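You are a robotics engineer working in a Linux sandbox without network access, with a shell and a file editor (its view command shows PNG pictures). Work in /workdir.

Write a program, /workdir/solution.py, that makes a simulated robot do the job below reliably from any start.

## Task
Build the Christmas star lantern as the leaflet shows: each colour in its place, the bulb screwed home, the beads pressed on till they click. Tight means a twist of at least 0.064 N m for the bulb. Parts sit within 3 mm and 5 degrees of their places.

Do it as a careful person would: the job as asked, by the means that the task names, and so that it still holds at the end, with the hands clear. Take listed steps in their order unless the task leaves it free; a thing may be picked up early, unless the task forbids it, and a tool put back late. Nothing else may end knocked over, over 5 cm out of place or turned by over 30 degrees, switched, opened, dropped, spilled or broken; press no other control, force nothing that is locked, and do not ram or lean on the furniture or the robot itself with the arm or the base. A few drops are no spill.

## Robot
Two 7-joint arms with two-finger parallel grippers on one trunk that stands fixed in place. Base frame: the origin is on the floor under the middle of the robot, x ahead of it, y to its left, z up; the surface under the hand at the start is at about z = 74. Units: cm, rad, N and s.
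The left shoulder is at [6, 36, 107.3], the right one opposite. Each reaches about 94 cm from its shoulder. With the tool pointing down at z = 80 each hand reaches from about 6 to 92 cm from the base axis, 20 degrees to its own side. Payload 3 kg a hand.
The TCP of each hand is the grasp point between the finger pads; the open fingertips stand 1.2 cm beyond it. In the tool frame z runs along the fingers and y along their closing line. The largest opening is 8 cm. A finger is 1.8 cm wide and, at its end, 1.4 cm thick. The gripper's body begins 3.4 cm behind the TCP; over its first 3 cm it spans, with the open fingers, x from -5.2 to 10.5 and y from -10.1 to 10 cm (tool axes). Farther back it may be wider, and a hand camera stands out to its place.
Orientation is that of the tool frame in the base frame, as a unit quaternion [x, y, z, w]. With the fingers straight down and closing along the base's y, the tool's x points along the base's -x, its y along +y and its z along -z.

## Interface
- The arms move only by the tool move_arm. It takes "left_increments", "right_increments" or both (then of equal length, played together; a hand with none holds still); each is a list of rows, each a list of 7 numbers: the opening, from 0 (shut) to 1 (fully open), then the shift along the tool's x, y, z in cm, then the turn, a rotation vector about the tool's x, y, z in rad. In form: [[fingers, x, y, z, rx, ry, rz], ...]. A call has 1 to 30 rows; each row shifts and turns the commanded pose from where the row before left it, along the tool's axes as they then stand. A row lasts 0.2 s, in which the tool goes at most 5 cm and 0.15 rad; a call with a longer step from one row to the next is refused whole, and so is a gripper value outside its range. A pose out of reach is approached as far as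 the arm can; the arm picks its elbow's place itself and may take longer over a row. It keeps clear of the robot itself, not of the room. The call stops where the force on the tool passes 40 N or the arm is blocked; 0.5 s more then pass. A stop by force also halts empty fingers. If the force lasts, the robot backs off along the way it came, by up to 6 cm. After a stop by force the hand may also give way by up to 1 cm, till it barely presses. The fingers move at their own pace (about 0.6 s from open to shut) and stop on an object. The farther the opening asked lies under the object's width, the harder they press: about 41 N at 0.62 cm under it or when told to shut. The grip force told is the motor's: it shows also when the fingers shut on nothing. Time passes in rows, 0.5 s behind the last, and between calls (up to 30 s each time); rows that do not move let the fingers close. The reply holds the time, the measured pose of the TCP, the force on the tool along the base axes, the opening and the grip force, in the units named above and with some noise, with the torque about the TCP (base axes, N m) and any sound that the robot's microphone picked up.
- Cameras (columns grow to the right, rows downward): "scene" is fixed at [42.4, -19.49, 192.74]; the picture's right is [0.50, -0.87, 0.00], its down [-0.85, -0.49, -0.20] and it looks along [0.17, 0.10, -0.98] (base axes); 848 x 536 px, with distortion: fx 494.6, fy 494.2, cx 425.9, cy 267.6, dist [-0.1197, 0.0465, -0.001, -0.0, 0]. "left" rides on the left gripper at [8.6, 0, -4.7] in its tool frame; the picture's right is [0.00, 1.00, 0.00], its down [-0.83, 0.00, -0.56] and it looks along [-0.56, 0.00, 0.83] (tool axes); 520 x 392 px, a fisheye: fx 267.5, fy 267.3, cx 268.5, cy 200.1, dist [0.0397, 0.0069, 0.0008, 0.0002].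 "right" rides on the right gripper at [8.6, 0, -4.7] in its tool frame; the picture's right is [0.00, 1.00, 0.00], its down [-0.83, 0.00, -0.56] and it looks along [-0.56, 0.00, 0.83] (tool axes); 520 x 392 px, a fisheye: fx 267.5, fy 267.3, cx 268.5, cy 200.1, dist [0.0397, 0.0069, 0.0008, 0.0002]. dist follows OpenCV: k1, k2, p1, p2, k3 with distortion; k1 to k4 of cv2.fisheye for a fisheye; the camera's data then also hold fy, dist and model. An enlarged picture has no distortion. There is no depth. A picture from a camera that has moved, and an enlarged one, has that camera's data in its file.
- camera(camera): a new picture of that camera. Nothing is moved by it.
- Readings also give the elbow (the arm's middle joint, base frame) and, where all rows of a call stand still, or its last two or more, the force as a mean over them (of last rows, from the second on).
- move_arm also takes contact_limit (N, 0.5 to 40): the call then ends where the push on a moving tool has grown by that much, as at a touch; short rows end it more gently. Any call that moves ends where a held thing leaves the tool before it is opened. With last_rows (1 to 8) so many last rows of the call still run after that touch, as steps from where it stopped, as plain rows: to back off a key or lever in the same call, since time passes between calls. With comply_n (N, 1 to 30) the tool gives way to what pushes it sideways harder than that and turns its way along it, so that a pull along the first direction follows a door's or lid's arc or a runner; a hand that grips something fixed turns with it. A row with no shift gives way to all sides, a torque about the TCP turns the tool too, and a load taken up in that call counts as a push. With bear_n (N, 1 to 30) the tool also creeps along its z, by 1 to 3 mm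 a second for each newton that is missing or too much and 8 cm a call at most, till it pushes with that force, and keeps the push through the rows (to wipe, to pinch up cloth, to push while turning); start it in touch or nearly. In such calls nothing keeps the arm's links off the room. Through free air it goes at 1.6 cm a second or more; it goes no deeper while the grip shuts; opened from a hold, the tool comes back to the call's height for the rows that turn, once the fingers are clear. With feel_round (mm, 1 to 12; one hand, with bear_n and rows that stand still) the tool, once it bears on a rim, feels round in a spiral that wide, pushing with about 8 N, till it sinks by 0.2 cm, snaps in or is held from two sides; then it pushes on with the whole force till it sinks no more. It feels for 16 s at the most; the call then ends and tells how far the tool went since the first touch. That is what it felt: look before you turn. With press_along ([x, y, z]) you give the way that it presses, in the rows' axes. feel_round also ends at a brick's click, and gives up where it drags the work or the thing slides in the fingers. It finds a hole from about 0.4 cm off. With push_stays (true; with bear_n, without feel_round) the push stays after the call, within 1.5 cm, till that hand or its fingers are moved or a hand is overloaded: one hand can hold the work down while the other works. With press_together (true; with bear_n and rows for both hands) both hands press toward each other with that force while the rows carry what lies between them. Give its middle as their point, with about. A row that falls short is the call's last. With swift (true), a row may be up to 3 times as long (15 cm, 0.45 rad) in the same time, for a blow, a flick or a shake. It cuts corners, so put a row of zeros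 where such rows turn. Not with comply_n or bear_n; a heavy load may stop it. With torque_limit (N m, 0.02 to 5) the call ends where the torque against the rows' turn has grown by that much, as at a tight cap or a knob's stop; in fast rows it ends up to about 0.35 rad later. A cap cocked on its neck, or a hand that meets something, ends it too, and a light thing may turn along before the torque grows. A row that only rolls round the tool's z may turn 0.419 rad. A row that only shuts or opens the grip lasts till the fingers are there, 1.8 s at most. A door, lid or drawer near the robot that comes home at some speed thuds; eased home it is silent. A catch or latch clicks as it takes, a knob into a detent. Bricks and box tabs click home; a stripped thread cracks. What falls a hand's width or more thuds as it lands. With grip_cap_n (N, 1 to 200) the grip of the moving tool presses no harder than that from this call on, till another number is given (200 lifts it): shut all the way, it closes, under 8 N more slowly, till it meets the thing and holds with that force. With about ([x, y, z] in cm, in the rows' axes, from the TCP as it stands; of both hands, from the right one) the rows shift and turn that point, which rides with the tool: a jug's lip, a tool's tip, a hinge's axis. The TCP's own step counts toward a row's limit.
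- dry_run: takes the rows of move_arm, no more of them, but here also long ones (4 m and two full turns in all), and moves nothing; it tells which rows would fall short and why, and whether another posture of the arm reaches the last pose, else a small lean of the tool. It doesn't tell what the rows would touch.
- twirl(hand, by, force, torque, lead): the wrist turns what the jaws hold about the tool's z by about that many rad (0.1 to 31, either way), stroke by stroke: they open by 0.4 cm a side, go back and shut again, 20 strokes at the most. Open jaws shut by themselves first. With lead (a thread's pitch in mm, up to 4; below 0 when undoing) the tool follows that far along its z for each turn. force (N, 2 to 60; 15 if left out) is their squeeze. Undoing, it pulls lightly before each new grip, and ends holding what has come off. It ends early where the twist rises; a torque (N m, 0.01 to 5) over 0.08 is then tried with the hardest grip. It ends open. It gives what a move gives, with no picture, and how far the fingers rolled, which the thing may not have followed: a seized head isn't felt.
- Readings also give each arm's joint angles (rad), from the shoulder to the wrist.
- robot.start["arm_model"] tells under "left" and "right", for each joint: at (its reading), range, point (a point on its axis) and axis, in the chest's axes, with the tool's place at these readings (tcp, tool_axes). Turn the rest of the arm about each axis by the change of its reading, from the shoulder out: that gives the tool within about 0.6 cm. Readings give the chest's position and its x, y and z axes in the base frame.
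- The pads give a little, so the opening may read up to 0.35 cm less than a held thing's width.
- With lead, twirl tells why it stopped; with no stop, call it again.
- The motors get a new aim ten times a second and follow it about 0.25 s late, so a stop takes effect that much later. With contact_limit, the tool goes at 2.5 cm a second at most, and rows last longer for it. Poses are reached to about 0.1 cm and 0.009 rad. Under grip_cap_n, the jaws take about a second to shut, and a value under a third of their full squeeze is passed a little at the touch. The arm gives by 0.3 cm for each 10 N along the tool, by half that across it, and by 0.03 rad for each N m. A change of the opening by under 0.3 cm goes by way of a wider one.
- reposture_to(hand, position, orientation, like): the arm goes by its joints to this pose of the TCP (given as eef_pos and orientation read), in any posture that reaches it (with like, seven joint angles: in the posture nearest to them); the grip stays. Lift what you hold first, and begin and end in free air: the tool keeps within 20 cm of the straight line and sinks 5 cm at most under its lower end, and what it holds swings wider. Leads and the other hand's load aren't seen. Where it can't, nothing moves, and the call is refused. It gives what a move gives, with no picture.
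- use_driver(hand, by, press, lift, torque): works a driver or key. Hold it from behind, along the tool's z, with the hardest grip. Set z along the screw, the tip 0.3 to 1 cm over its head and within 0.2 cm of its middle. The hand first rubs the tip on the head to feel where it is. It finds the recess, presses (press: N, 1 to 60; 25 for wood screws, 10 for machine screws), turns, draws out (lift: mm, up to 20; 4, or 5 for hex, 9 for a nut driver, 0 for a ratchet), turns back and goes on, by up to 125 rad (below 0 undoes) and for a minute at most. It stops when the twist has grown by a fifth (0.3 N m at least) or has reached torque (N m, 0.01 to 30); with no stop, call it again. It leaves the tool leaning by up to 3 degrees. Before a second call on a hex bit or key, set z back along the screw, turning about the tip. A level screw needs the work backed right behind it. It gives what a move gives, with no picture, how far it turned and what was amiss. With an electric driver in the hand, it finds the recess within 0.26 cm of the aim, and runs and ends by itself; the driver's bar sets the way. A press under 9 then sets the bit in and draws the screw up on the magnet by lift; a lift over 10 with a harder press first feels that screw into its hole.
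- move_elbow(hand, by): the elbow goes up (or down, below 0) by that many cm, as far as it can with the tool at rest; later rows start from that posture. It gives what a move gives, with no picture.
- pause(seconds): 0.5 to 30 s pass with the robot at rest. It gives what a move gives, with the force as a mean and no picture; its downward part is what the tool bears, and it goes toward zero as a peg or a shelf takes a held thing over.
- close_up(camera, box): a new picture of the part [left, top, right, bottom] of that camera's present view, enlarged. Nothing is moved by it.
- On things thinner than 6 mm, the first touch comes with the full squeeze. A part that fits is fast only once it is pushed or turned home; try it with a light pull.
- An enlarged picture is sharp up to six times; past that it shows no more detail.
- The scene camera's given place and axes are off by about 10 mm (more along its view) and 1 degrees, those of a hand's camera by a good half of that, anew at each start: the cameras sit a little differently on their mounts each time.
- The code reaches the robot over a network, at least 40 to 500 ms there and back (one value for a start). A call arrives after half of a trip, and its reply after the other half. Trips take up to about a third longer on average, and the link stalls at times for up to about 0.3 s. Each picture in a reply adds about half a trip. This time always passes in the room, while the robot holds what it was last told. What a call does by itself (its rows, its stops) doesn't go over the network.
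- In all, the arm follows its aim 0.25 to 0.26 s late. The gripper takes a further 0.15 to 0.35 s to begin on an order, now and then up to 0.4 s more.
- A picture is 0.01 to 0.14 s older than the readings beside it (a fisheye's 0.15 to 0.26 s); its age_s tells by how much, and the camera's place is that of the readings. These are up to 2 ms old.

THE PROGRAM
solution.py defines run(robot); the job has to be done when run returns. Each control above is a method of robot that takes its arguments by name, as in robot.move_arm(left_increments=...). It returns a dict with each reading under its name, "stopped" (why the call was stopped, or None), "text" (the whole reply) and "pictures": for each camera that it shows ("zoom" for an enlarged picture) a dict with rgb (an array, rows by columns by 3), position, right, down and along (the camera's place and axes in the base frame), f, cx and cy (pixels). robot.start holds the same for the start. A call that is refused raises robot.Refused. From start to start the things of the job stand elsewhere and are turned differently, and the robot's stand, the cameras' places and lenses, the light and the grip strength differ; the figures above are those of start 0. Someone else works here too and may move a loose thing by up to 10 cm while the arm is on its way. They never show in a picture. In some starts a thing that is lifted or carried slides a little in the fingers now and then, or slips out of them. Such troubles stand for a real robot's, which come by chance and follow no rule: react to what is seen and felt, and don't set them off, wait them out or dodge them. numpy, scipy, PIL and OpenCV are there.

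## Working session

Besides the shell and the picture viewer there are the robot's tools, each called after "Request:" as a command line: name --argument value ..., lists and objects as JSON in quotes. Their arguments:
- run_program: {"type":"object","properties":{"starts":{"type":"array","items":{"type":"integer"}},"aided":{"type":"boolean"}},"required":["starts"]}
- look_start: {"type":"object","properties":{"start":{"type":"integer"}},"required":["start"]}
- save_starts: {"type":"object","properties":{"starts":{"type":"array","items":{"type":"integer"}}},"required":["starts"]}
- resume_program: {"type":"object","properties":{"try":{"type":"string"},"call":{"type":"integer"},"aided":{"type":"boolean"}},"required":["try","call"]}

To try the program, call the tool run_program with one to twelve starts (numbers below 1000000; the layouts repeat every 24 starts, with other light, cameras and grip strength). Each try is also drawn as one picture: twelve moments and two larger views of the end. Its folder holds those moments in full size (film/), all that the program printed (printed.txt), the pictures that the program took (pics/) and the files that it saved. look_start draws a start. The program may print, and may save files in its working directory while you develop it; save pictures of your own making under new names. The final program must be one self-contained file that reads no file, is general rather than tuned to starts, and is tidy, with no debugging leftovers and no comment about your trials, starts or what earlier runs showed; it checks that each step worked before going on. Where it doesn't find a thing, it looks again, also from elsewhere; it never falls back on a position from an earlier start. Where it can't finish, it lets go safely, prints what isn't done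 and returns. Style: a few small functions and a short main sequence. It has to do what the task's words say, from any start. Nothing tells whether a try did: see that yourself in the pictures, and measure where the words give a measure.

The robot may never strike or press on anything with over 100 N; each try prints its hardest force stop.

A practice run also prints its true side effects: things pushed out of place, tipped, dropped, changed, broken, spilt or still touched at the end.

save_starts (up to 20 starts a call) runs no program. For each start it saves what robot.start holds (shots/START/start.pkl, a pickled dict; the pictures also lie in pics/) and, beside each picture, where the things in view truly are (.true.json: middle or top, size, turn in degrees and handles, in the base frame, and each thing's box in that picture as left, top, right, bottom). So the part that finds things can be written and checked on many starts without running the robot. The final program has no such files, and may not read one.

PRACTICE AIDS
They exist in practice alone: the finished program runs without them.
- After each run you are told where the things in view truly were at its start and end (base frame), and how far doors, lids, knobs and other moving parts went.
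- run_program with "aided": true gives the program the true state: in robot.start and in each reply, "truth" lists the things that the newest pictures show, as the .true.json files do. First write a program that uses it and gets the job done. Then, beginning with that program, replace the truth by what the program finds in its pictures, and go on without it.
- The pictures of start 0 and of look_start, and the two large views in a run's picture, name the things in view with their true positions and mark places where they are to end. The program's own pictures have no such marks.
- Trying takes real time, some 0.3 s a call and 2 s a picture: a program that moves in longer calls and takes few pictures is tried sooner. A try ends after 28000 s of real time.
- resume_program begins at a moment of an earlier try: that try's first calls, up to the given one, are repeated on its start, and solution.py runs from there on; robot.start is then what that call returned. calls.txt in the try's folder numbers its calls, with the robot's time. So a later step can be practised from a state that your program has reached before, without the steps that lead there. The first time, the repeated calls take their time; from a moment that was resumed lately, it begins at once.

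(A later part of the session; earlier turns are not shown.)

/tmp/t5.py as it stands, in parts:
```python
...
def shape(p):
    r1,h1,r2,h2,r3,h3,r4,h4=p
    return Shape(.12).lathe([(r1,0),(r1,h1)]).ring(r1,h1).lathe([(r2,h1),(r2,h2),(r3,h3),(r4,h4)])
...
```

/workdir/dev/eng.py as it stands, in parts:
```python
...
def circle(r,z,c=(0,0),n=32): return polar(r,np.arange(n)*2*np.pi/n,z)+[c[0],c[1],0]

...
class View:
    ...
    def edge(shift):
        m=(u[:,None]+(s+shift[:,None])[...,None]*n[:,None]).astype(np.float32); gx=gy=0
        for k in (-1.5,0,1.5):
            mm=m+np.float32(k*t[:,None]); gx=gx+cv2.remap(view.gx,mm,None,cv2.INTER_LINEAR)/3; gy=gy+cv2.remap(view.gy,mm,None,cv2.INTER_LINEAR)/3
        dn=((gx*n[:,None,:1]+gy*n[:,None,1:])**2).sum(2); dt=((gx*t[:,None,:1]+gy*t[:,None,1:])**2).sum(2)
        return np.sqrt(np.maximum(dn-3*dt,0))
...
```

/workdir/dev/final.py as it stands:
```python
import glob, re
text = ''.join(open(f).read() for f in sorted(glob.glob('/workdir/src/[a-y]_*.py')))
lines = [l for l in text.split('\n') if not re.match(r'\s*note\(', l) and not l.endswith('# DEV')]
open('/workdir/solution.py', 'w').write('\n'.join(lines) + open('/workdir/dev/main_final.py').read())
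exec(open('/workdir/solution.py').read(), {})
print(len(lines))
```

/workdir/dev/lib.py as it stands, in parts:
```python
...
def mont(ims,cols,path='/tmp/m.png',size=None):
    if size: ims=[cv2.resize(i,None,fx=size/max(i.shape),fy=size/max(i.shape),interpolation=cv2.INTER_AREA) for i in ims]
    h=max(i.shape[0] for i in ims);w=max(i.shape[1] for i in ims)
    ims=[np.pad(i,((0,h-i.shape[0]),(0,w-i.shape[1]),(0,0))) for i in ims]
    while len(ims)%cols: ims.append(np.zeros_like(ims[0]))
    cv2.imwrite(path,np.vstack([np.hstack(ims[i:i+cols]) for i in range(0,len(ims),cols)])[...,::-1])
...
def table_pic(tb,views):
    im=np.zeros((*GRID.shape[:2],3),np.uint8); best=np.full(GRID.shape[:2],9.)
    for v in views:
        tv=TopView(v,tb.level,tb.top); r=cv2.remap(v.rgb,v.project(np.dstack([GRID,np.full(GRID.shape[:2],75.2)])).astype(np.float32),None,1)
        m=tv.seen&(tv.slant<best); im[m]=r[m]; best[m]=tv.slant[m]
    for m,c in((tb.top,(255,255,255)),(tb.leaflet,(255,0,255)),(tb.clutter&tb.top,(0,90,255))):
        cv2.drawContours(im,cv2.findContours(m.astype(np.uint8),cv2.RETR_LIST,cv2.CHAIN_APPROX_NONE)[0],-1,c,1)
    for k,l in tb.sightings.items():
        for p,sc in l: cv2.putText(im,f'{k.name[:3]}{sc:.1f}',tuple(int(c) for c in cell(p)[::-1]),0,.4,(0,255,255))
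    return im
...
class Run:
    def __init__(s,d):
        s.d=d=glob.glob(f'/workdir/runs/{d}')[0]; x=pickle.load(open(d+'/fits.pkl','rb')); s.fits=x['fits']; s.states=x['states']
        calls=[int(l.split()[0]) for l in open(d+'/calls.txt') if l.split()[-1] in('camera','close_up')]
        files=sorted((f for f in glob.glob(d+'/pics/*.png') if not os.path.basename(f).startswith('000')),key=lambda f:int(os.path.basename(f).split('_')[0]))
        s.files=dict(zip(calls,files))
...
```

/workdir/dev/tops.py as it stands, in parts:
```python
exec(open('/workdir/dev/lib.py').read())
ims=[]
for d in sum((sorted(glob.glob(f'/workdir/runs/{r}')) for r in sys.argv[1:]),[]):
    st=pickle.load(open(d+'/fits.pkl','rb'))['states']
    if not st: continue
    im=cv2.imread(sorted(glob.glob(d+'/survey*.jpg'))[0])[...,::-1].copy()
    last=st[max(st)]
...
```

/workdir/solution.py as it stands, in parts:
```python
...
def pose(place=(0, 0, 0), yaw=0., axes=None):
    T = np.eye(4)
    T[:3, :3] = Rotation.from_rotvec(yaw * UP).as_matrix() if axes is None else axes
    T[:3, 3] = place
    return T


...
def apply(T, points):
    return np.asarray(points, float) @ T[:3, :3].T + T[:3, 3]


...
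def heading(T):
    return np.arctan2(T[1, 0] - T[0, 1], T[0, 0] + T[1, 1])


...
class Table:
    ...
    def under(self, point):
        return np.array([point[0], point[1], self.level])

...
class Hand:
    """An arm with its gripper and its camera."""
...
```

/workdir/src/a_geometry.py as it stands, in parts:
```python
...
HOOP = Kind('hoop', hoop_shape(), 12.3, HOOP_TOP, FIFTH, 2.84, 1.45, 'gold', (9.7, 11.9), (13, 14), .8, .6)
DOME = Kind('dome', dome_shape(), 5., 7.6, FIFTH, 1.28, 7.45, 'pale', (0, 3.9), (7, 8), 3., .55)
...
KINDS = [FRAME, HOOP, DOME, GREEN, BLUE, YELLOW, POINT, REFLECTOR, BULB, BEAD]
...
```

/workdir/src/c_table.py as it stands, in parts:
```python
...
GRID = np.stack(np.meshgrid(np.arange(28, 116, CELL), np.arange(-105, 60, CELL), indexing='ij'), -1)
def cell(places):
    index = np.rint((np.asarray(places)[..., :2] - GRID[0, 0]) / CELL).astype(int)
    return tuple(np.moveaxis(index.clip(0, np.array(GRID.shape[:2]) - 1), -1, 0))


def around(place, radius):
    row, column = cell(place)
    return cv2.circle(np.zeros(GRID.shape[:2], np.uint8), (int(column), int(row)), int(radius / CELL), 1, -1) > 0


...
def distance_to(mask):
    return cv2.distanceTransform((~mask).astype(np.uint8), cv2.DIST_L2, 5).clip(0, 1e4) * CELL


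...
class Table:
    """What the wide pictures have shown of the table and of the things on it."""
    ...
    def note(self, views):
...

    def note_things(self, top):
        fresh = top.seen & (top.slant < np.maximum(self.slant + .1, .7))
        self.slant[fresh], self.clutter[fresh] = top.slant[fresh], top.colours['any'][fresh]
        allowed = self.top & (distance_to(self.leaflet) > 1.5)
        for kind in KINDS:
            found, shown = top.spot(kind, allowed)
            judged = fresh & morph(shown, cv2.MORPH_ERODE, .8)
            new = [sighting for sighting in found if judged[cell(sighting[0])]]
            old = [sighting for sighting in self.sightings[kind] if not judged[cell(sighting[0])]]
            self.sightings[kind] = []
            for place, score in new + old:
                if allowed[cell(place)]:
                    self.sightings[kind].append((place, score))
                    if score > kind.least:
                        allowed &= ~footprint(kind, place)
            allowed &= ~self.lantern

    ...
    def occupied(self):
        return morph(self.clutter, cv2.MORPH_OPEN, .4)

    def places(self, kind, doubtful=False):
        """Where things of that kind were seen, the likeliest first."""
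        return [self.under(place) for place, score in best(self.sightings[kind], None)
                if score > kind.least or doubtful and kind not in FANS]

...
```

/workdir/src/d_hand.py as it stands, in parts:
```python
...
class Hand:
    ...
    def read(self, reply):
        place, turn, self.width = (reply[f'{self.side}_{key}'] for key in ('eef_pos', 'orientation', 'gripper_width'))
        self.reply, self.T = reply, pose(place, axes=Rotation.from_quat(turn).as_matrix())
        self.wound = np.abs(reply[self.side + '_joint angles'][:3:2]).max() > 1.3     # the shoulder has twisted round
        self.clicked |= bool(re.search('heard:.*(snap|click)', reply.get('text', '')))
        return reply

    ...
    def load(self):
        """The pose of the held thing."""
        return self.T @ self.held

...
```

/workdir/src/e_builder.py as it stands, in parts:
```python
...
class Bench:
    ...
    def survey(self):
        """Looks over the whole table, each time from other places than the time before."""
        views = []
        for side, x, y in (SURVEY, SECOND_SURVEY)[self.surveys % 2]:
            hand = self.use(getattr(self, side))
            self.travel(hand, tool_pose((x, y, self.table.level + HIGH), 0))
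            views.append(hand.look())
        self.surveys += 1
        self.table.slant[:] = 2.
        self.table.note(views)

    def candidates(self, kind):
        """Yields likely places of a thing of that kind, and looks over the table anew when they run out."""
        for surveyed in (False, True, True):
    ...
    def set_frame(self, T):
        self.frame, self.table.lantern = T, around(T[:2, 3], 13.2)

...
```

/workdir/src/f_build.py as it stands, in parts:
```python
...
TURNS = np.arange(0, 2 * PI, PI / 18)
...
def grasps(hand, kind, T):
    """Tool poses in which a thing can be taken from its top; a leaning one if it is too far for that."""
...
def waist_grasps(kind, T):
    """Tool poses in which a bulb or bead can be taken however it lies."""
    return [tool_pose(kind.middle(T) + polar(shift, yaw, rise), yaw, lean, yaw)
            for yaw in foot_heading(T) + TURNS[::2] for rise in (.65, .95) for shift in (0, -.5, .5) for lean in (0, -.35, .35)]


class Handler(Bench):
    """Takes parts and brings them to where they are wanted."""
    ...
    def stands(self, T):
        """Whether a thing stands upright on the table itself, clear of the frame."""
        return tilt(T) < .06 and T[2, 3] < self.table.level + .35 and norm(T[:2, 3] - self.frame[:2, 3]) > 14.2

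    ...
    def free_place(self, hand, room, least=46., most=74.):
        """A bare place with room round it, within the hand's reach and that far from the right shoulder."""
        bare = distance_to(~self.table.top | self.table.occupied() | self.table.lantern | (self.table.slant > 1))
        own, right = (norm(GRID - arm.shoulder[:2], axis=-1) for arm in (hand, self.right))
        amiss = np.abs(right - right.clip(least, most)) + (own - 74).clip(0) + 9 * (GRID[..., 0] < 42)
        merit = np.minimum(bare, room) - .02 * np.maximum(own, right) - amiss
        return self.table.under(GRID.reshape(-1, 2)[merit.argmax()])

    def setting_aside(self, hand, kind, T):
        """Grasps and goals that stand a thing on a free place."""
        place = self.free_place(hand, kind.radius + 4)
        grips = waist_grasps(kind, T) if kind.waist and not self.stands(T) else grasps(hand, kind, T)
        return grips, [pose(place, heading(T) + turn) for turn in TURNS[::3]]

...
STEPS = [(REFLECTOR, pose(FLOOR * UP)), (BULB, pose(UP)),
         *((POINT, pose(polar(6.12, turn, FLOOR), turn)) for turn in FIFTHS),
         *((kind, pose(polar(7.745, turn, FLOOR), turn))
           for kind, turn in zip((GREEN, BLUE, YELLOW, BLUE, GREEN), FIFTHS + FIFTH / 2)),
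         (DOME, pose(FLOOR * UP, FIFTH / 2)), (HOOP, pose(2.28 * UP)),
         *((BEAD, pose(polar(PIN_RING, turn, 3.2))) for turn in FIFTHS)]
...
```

View /tmp/m.png

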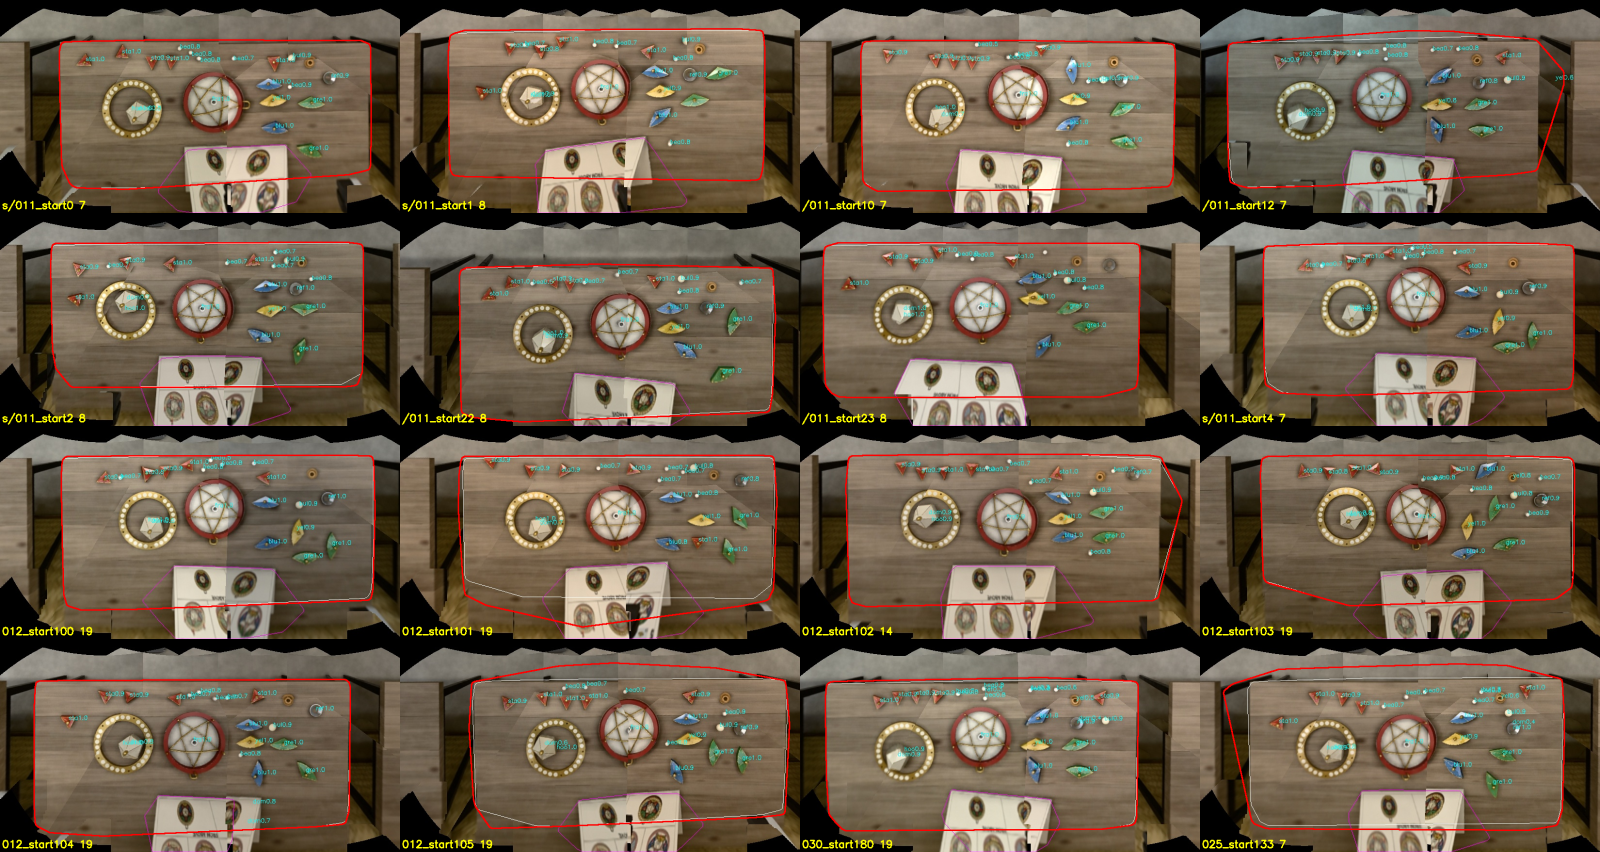

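```bash
cd /workdir && cat > dev/firsts.py <<'E'
exec(open('/workdir/dev/lib.py').read())
ims=[];seen=set()
for d in sorted(glob.glob('/workdir/runs/0[123]*')):
    s=sorted(glob.glob(d+'/survey*.jpg')); st=d.split('start')[1]
    if not s or st in seen: continue
    seen.add(st)
    im=cv2.imread(s[0])[...,::-1][20:220].copy()
    cv2.putText(im,st,(4,190),0,1,(255,255,0),2); ims.append(im)
print(len(ims))
mont(ims,3,size=540)
E
python3 dev/firsts.py; grep -n "self.top\|table.top" src/*.py
```

```text
35
src/c_table.py:107:        self.top = around((65, -20), 30)
src/c_table.py:112:        tops = [TopView(view, self.level, self.top & ~self.leaflet) for view in views]
src/c_table.py:116:        self.top = hull_of_largest(morph(morph(self.wood, cv2.MORPH_CLOSE, .4), cv2.MORPH_OPEN, 1.6))
src/c_table.py:117:        sheet = hull_of_largest(self.paper & ~self.wood & np.maximum.accumulate(self.top))
src/c_table.py:126:        allowed = self.top & (distance_to(self.leaflet) > 1.5)
src/e_builder.py:80:            masks.append((self.table.occupied() & self.table.top & ~spare, CLUTTER_TOP))
src/e_builder.py:264:            region &= TopView(hand.look(), self.table.level, self.table.top).colours[kind.colour]
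src/f_build.py:111:        bare = distance_to(~self.table.top | self.table.occupied() | self.table.lantern | (self.table.slant > 1))
src/z_dev.py:125:            tv = TopView(v, self.level, self.top)
src/z_dev.py:129:        for m, c in ((self.top, (255, 255, 255)), (self.leaflet, (255, 0, 255))):
src/z_dev.py:141:    st = dict(table=(b.table.level, np.packbits([b.table.wood, b.table.paper, b.table.leaflet, b.table.clutter, b.table.top])),
```

View /tmp/m.png

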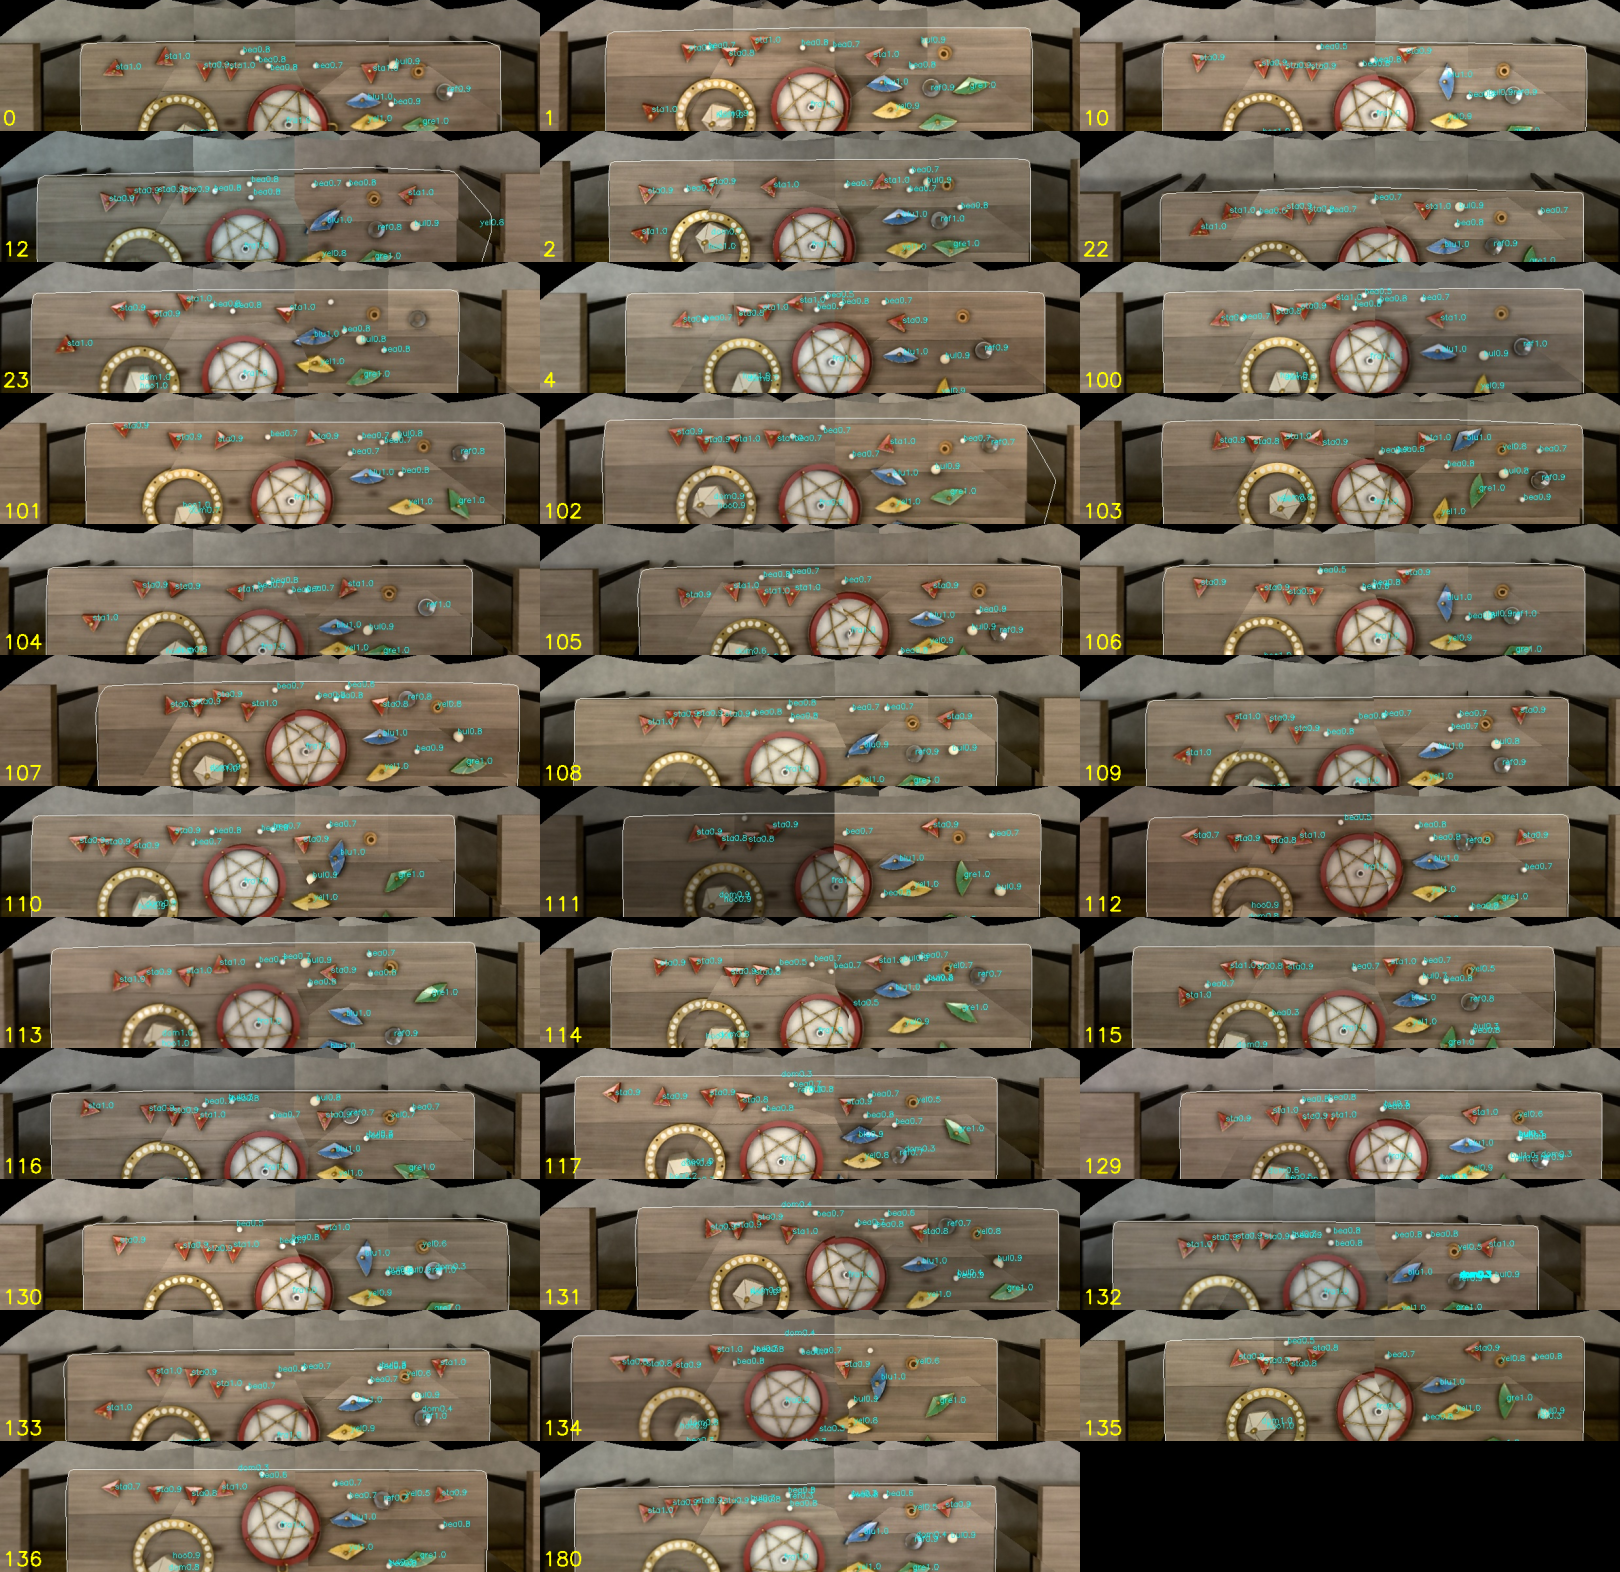

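```bash
cd /workdir && python3 - <<'E'
def sub(path, old, new):
    s = open(path).read(); assert s.count(old) == 1, (path, old); open(path, 'w').write(s.replace(old, new))
sub('src/c_table.py', """        self.top = around((65, -20), 30)
""", """        self.top = around((65, -20), 30)    # where things are looked for; it may take in shaded floor
        self.firm = None                    # where things may be set down
""")
sub('src/c_table.py', """    def note_things(self, top):
""", """    def mark_firm(self):
        \"\"\"Keeps the table top as it shows from high above, up to just before the foremost thing on it.\"\"\"
        front = min((place[0] for kind in KINDS for place in self.places(kind)), default=0.)
        self.firm = self.top & (GRID[..., 0] > front - 4)

    def note_things(self, top):
""")
sub('src/e_builder.py', """        self.table.note(views)
""", """        self.table.note(views)
        if self.table.firm is None:
            self.table.mark_firm()
""")
sub('src/f_build.py', "distance_to(~self.table.top | self.table.occupied()", "distance_to(~self.table.firm | self.table.occupied()")
sub('src/f_build.py', "self.free_place(hand, kind.radius + 4)", "self.free_place(hand, max(7., kind.radius + 4))")
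E
cat > dev/free.py <<'E'
exec(open('/workdir/dev/lib.py').read())
from types import SimpleNamespace as NS
ims=[]
for d in sum((sorted(glob.glob(f'/workdir/runs/{r}')) for r in sys.argv[1:]),[]):
    st=pickle.load(open(d+'/fits.pkl','rb'))['states']
    if not st: continue
    im=cv2.imread(sorted(glob.glob(d+'/survey*.jpg'))[0])[...,::-1].copy()
    b=Handler.__new__(Handler); b.table=t=Table(); b.left=NS(shoulder=np.array([6,36,107.3])); b.right=NS(shoulder=np.array([6,-36,107.3])); t.slant[:]=0
    rows=[]
    for n in sorted(st):
        s=st[n]
        t.wood,t.paper,t.leaflet,t.clutter,t.top=np.unpackbits(s['table'][1])[:5*im.shape[0]*im.shape[1]].reshape(5,*im.shape[:2])>0
        t.sightings={k:s['sightings'].get(k.name,[]) for k in KINDS}; b.set_frame(s['frame'])
        if t.firm is None:
            t.mark_firm(); firm=t.firm; edge=distance_to(~t.top)
        kind=STEPS[len(s['built'])-1][0]
        if kind in (HOOP,DOME): continue
        clear=distance_to((t.occupied()&firm)|t.lantern)
        t.firm=t.top; old=b.free_place(b.left,kind.radius+4)
        t.firm=firm; new=b.free_place(b.left,max(7,kind.radius+4))
        rows.append([edge[cell(old)],edge[cell(new)],clear[cell(old)]-kind.radius,clear[cell(new)]-kind.radius,norm(old[:2]-[6,-36]),norm(new[:2]-[6,-36]),norm(new[:2]-[6,36])])
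        for p,c,r in((old,(255,0,0),7),(new,(0,255,0),4)): cv2.circle(im,tuple(int(v) for v in cell(p)[::-1]),r,c,-1)
    r=np.array(rows); print(d[-12:],'edge old/new',r[:,:2].min(0).round(1),'gap old/new',r[:,2:4].min(0).round(1),'reach',r[:,4:].max(0).round(0))
    cv2.drawContours(im,cv2.findContours(firm.astype(np.uint8),cv2.RETR_LIST,cv2.CHAIN_APPROX_NONE)[0],-1,(0,255,0),1)
    im=im[20:300,300:].copy(); cv2.putText(im,d[-12:],(4,270),0,.7,(255,255,0),2); ims.append(im)
mont(ims,4,size=400)
E
python3 dev/free.py '011_*' '012_*' '030_*' '025_start133'
```

```text
s/011_start0 edge old/new [6.2 9.4] gap old/new [3.5 3.5] reach [60. 60. 61.]
s/011_start1 edge old/new [5.  5.8] gap old/new [1.5 1.5] reach [74. 74. 66.]
/011_start10 edge old/new [5.2 6.6] gap old/new [2.5 2.5] reach [69. 69. 51.]
/011_start12 edge old/new [6.6 8.2] gap old/new [3.1 3.1] reach [54. 50. 70.]
s/011_start2 edge old/new [7.6 7.6] gap old/new [2.2 2.2] reach [59. 58. 65.]
/011_start22 edge old/new [5.8 5.4] gap old/new [1.4 1.4] reach [65. 72. 67.]
/011_start23 edge old/new [4.8 5.8] gap old/new [1.3 1.3] reach [66. 66. 70.]
s/011_start4 edge old/new [5.  7.2] gap old/new [3.9 3.9] reach [69. 69. 52.]
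012_start100 edge old/new [4.6 6. ] gap old/new [0.7 0.7] reach [74. 74. 65.]
012_start101 edge old/new [4.4 4.8] gap old/new [-0.7 -0.9] reach [66. 73. 67.]
012_start102 edge old/new [6.6 7.6] gap old/new [0.9 0.9] reach [72. 72. 67.]
012_start103 edge old/new [4.8 8.6] gap old/new [-1.2 -1.2] reach [70. 70. 62.]
012_start104 edge old/new [4.8 6.6] gap old/new [1.1 1.1] reach [74. 74. 64.]
012_start105 edge old/new [3.  5.4] gap old/new [-0.6 -0.6] reach [74. 74. 72.]
030_start180 edge old/new [6.  6.2] gap old/new [0.4 0.4] reach [70. 70. 71.]
025_start133 edge old/new [6.8 7.6] gap old/new [3. 3.] reach [57. 58. 66.]
```

View /tmp/m.png

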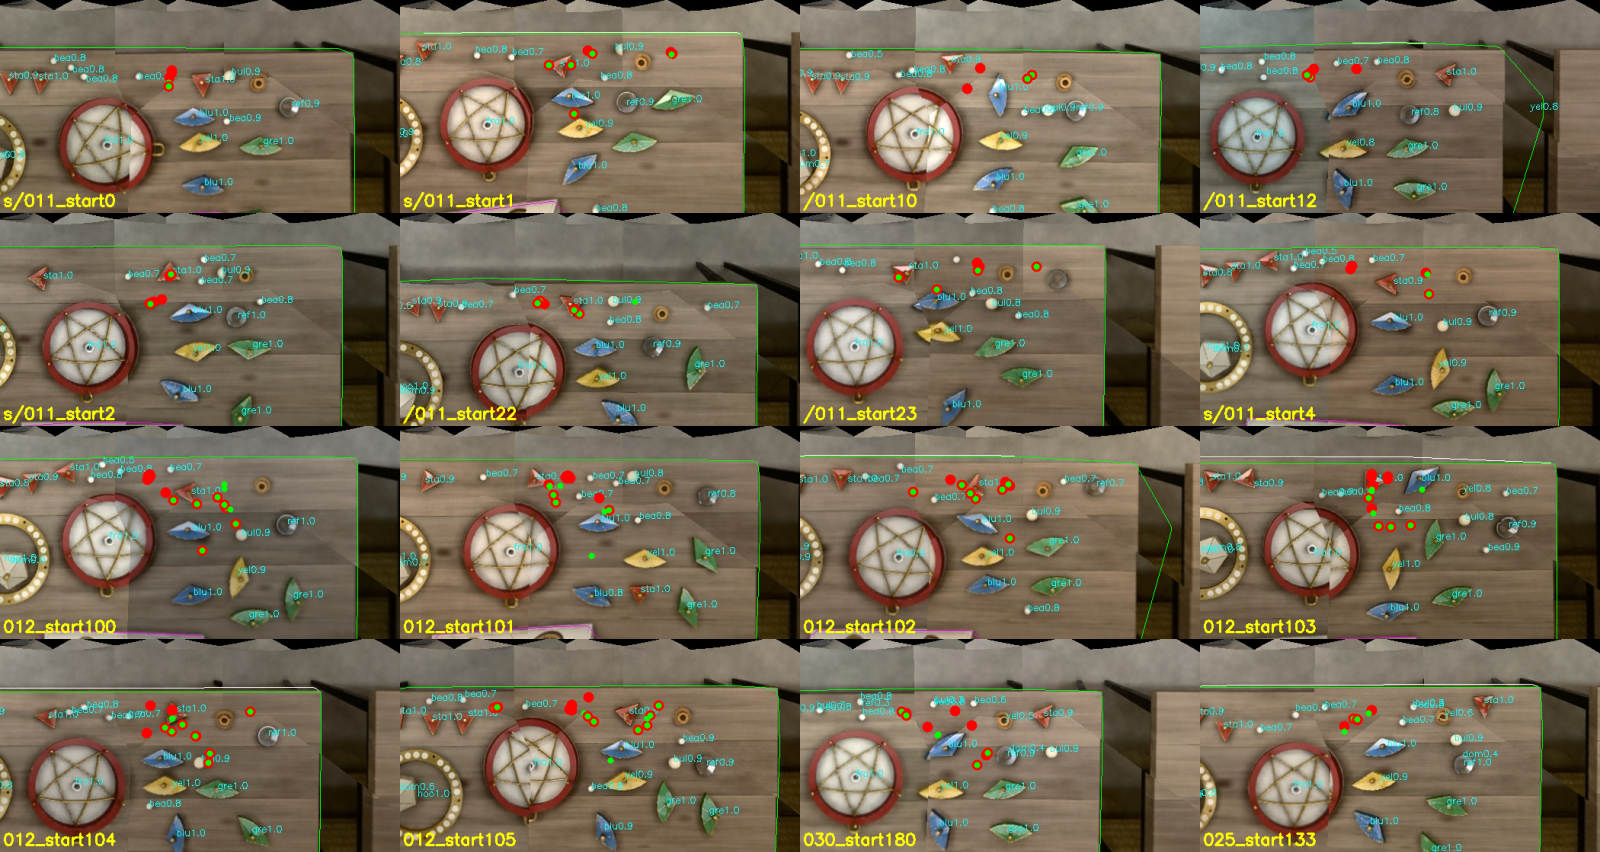

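```bash
cd /workdir && python3 - <<'E'
def sub(path, old, new):
    s = open(path).read(); assert s.count(old) == 1, (path, old); open(path, 'w').write(s.replace(old, new))
sub('src/c_table.py', """    def places(self, kind, doubtful=False):
""", """    def clearance(self):
        \"\"\"How far each cell is from the table's edge and from anything on the table.\"\"\"
        return distance_to(~self.firm | self.occupied() | self.lantern | (self.slant > 1))

    def places(self, kind, doubtful=False):
""")
sub('src/f_build.py', "        bare = distance_to(~self.table.firm | self.table.occupied() | self.table.lantern | (self.table.slant > 1))\n", "")
sub('src/f_build.py', "np.minimum(bare, room)", "np.minimum(self.table.clearance(), room)")
E
sed -n 105,128p src/f_build.py
```

```text
        else:
            self.leads = [(self.table.under(kind.middle(goal)), NEARBY)]
        hand.let_go()

    def free_place(self, hand, room, least=46., most=74.):
        """A bare place with room round it, within the hand's reach and that far from the right shoulder."""
        own, right = (norm(GRID - arm.shoulder[:2], axis=-1) for arm in (hand, self.right))
        amiss = np.abs(right - right.clip(least, most)) + (own - 74).clip(0) + 9 * (GRID[..., 0] < 42)
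        merit = np.minimum(self.table.clearance(), room) - .02 * np.maximum(own, right) - amiss
        return self.table.under(GRID.reshape(-1, 2)[merit.argmax()])

    def setting_aside(self, hand, kind, T):
        """Grasps and goals that stand a thing on a free place."""
        place = self.free_place(hand, max(7., kind.radius + 4))
        grips = waist_grasps(kind, T) if kind.waist and not self.stands(T) else grasps(hand, kind, T)
        return grips, [pose(place, heading(T) + turn) for turn in TURNS[::3]]

    def laying_out(self, hand, kind, T):
        """Grasps and a goal that lay a toppled thing where there is room to stand it up, its foot pointing away."""
        place = self.free_place(hand, 11, 62, 72) + kind.width / 2 * UP
        return waist_grasps(kind, T), [pose(place, self.right.bearing(place)[1] - foot_heading(T)) @ pose(-kind.middle(T)) @ T]

    def standing_up(self, hand, kind, T):
        """A grasp that leans one way, and a goal, upright or about to rock upright, at which it leans the other way."""
```

```bash
cd /workdir && python3 - <<'E'
def sub(path, old, new):
    s = open(path).read(); assert s.count(old) == 1, (path, old); open(path, 'w').write(s.replace(old, new))
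sub('src/f_build.py', '''        """Grasps and goals that stand a thing on a free place."""
        place = self.free_place(hand, max(7., kind.radius + 4))
        grips = waist_grasps(kind, T) if kind.waist and not self.stands(T) else grasps(hand, kind, T)
        return grips, [pose(place, heading(T) + turn) for turn in TURNS[::3]]
''', '''        """Grasps and goals that stand a thing on a free place, its corners clear of its neighbours."""
        place, clearance = self.free_place(hand, max(7., kind.radius + 4)), self.table.clearance()
        grips = waist_grasps(kind, T) if kind.waist and not self.stands(T) else grasps(hand, kind, T)
        goals, rim = [pose(place, heading(T) + turn) for turn in TURNS[::3]], np.reshape(kind.shape.edges, (-1, 7))[:, :3]
        gaps = [clearance[cell(apply(goal, rim))].min(initial=1.) for goal in goals]
        return grips, [goal for goal, gap in zip(goals, gaps) if gap >= np.median(gaps)]
''')
s=open('dev/free.py').read()
s=s.replace("        rows.append(", """        T0=b.table.under((80,30)); hand=Hand.__new__(Hand); hand.shoulder=b.left.shoulder; hand.sign=1
        goals=b.setting_aside(hand,kind,pose(T0))[1]; rim=np.reshape(kind.shape.edges,(-1,7))[:,:3]
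        gap=lambda gs:min(clear[cell(apply(g,rim))].min(initial=9) for g in gs)
        if len(goals)<12: print('   ',kind.name,len(goals),'worst gap %.1f -> %.1f'%(gap([pose(new,a) for a in TURNS[::3]]),gap(goals)))
        rows.append(""")
open('dev/free.py','w').write(s)
E
python3 dev/free.py '011_*' '012_*' '030_*' '025_start133'; python3 dev/final.py; diff dev/final_027.py solution.py; awk '{ if (length>m) m=length } END {print m}' solution.py dev/final_027.py
```

```text
s/011_start0 edge old/new [6.2 9.4] gap old/new [3.5 3.5] reach [60. 60. 61.]
s/011_start1 edge old/new [5.  5.8] gap old/new [1.5 1.5] reach [74. 74. 66.]
/011_start10 edge old/new [5.2 6.6] gap old/new [2.5 2.5] reach [69. 69. 51.]
/011_start12 edge old/new [6.6 8.2] gap old/new [3.1 3.1] reach [54. 50. 70.]
s/011_start2 edge old/new [7.6 7.6] gap old/new [2.2 2.2] reach [59. 58. 65.]
/011_start22 edge old/new [5.8 5.4] gap old/new [1.4 1.4] reach [65. 72. 67.]
/011_start23 edge old/new [4.8 5.8] gap old/new [1.3 1.3] reach [66. 66. 70.]
s/011_start4 edge old/new [5.  7.2] gap old/new [3.9 3.9] reach [69. 69. 52.]
    green fan pane 9 worst gap 1.0 -> 1.0
012_start100 edge old/new [4.6 6. ] gap old/new [0.7 0.7] reach [74. 74. 65.]
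    green fan pane 6 worst gap 0.0 -> 0.2
    blue fan pane 6 worst gap 0.0 -> 0.4
    yellow fan pane 6 worst gap 0.0 -> 0.6
    green fan pane 7 worst gap 0.6 -> 1.5
012_start101 edge old/new [4.4 4.8] gap old/new [-0.7 -0.9] reach [66. 73. 67.]
012_start102 edge old/new [6.6 7.6] gap old/new [0.9 0.9] reach [72. 72. 67.]
    star point 11 worst gap 1.0 -> 1.0
    star point 11 worst gap 1.0 -> 1.0
    star point 11 worst gap 1.0 -> 1.0
    star point 11 worst gap 1.0 -> 1.0
    star point 11 worst gap 1.0 -> 1.0
    green fan pane 6 worst gap 0.0 -> 0.4
    yellow fan pane 7 worst gap 0.2 -> 0.8
012_start103 edge old/new [4.8 8.6] gap old/new [-1.2 -1.2] reach [70. 70. 62.]
012_start104 edge old/new [4.8 6.6] gap old/new [1.1 1.1] reach [74. 74. 64.]
    green fan pane 6 worst gap 0.0 -> 0.3
    yellow fan pane 7 worst gap 0.6 -> 0.8
012_start105 edge old/new [3.  5.4] gap old/new [-0.6 -0.6] reach [74. 74. 72.]
    green fan pane 7 worst gap 0.7 -> 1.0
030_start180 edge old/new [6.  6.2] gap old/new [0.4 0.4] reach [70. 70. 71.]
025_start133 edge old/new [6.8 7.6] gap old/new [3. 3.] reach [57. 58. 66.]
1467
601c601,602
<         self.top = around((65, -20), 30)
---
>         self.top = around((65, -20), 30)    # where things are looked for; it may take in shaded floor
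>         self.firm = None                    # where things may be set down
616a618,622
>     def mark_firm(self):
>         """Keeps the table top as it shows from high above, up to just before the foremost thing on it."""
>         front = min((place[0] for kind in KINDS for place in self.places(kind)), default=0.)
>         self.firm = self.top & (GRID[..., 0] > front - 4)
> 
639a646,649
>     def clearance(self):
>         """How far each cell is from the table's edge and from anything on the table."""
>         return distance_to(~self.firm | self.occupied() | self.lantern | (self.slant > 1))
> 
974a985,986
>         if self.table.firm is None:
>             self.table.mark_firm()
1220d1231
<         bare = distance_to(~self.table.top | self.table.occupied() | self.table.lantern | (self.table.slant > 1))
1223c1234
<         merit = np.minimum(bare, room) - .02 * np.maximum(own, right) - amiss
---
>         merit = np.minimum(self.table.clearance(), room) - .02 * np.maximum(own, right) - amiss
1227,1228c1238,1239
<         """Grasps and goals that stand a thing on a free place."""
<         place = self.free_place(hand, kind.radius + 4)
---
>         """Grasps and goals that stand a thing on a free place, its corners clear of its neighbours."""
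>         place, clearance = self.free_place(hand, max(7., kind.radius + 4)), self.table.clearance()
1230c1241,1243
<         return grips, [pose(place, heading(T) + turn) for turn in TURNS[::3]]
---
>         goals, rim = [pose(place, heading(T) + turn) for turn in TURNS[::3]], np.reshape(kind.shape.edges, (-1, 7))[:, :3]
>         gaps = [clearance[cell(apply(goal, rim))].min(initial=1.) for goal in goals]
>         return grips, [goal for goal, gap in zip(goals, gaps) if gap >= np.median(gaps)]
130
```

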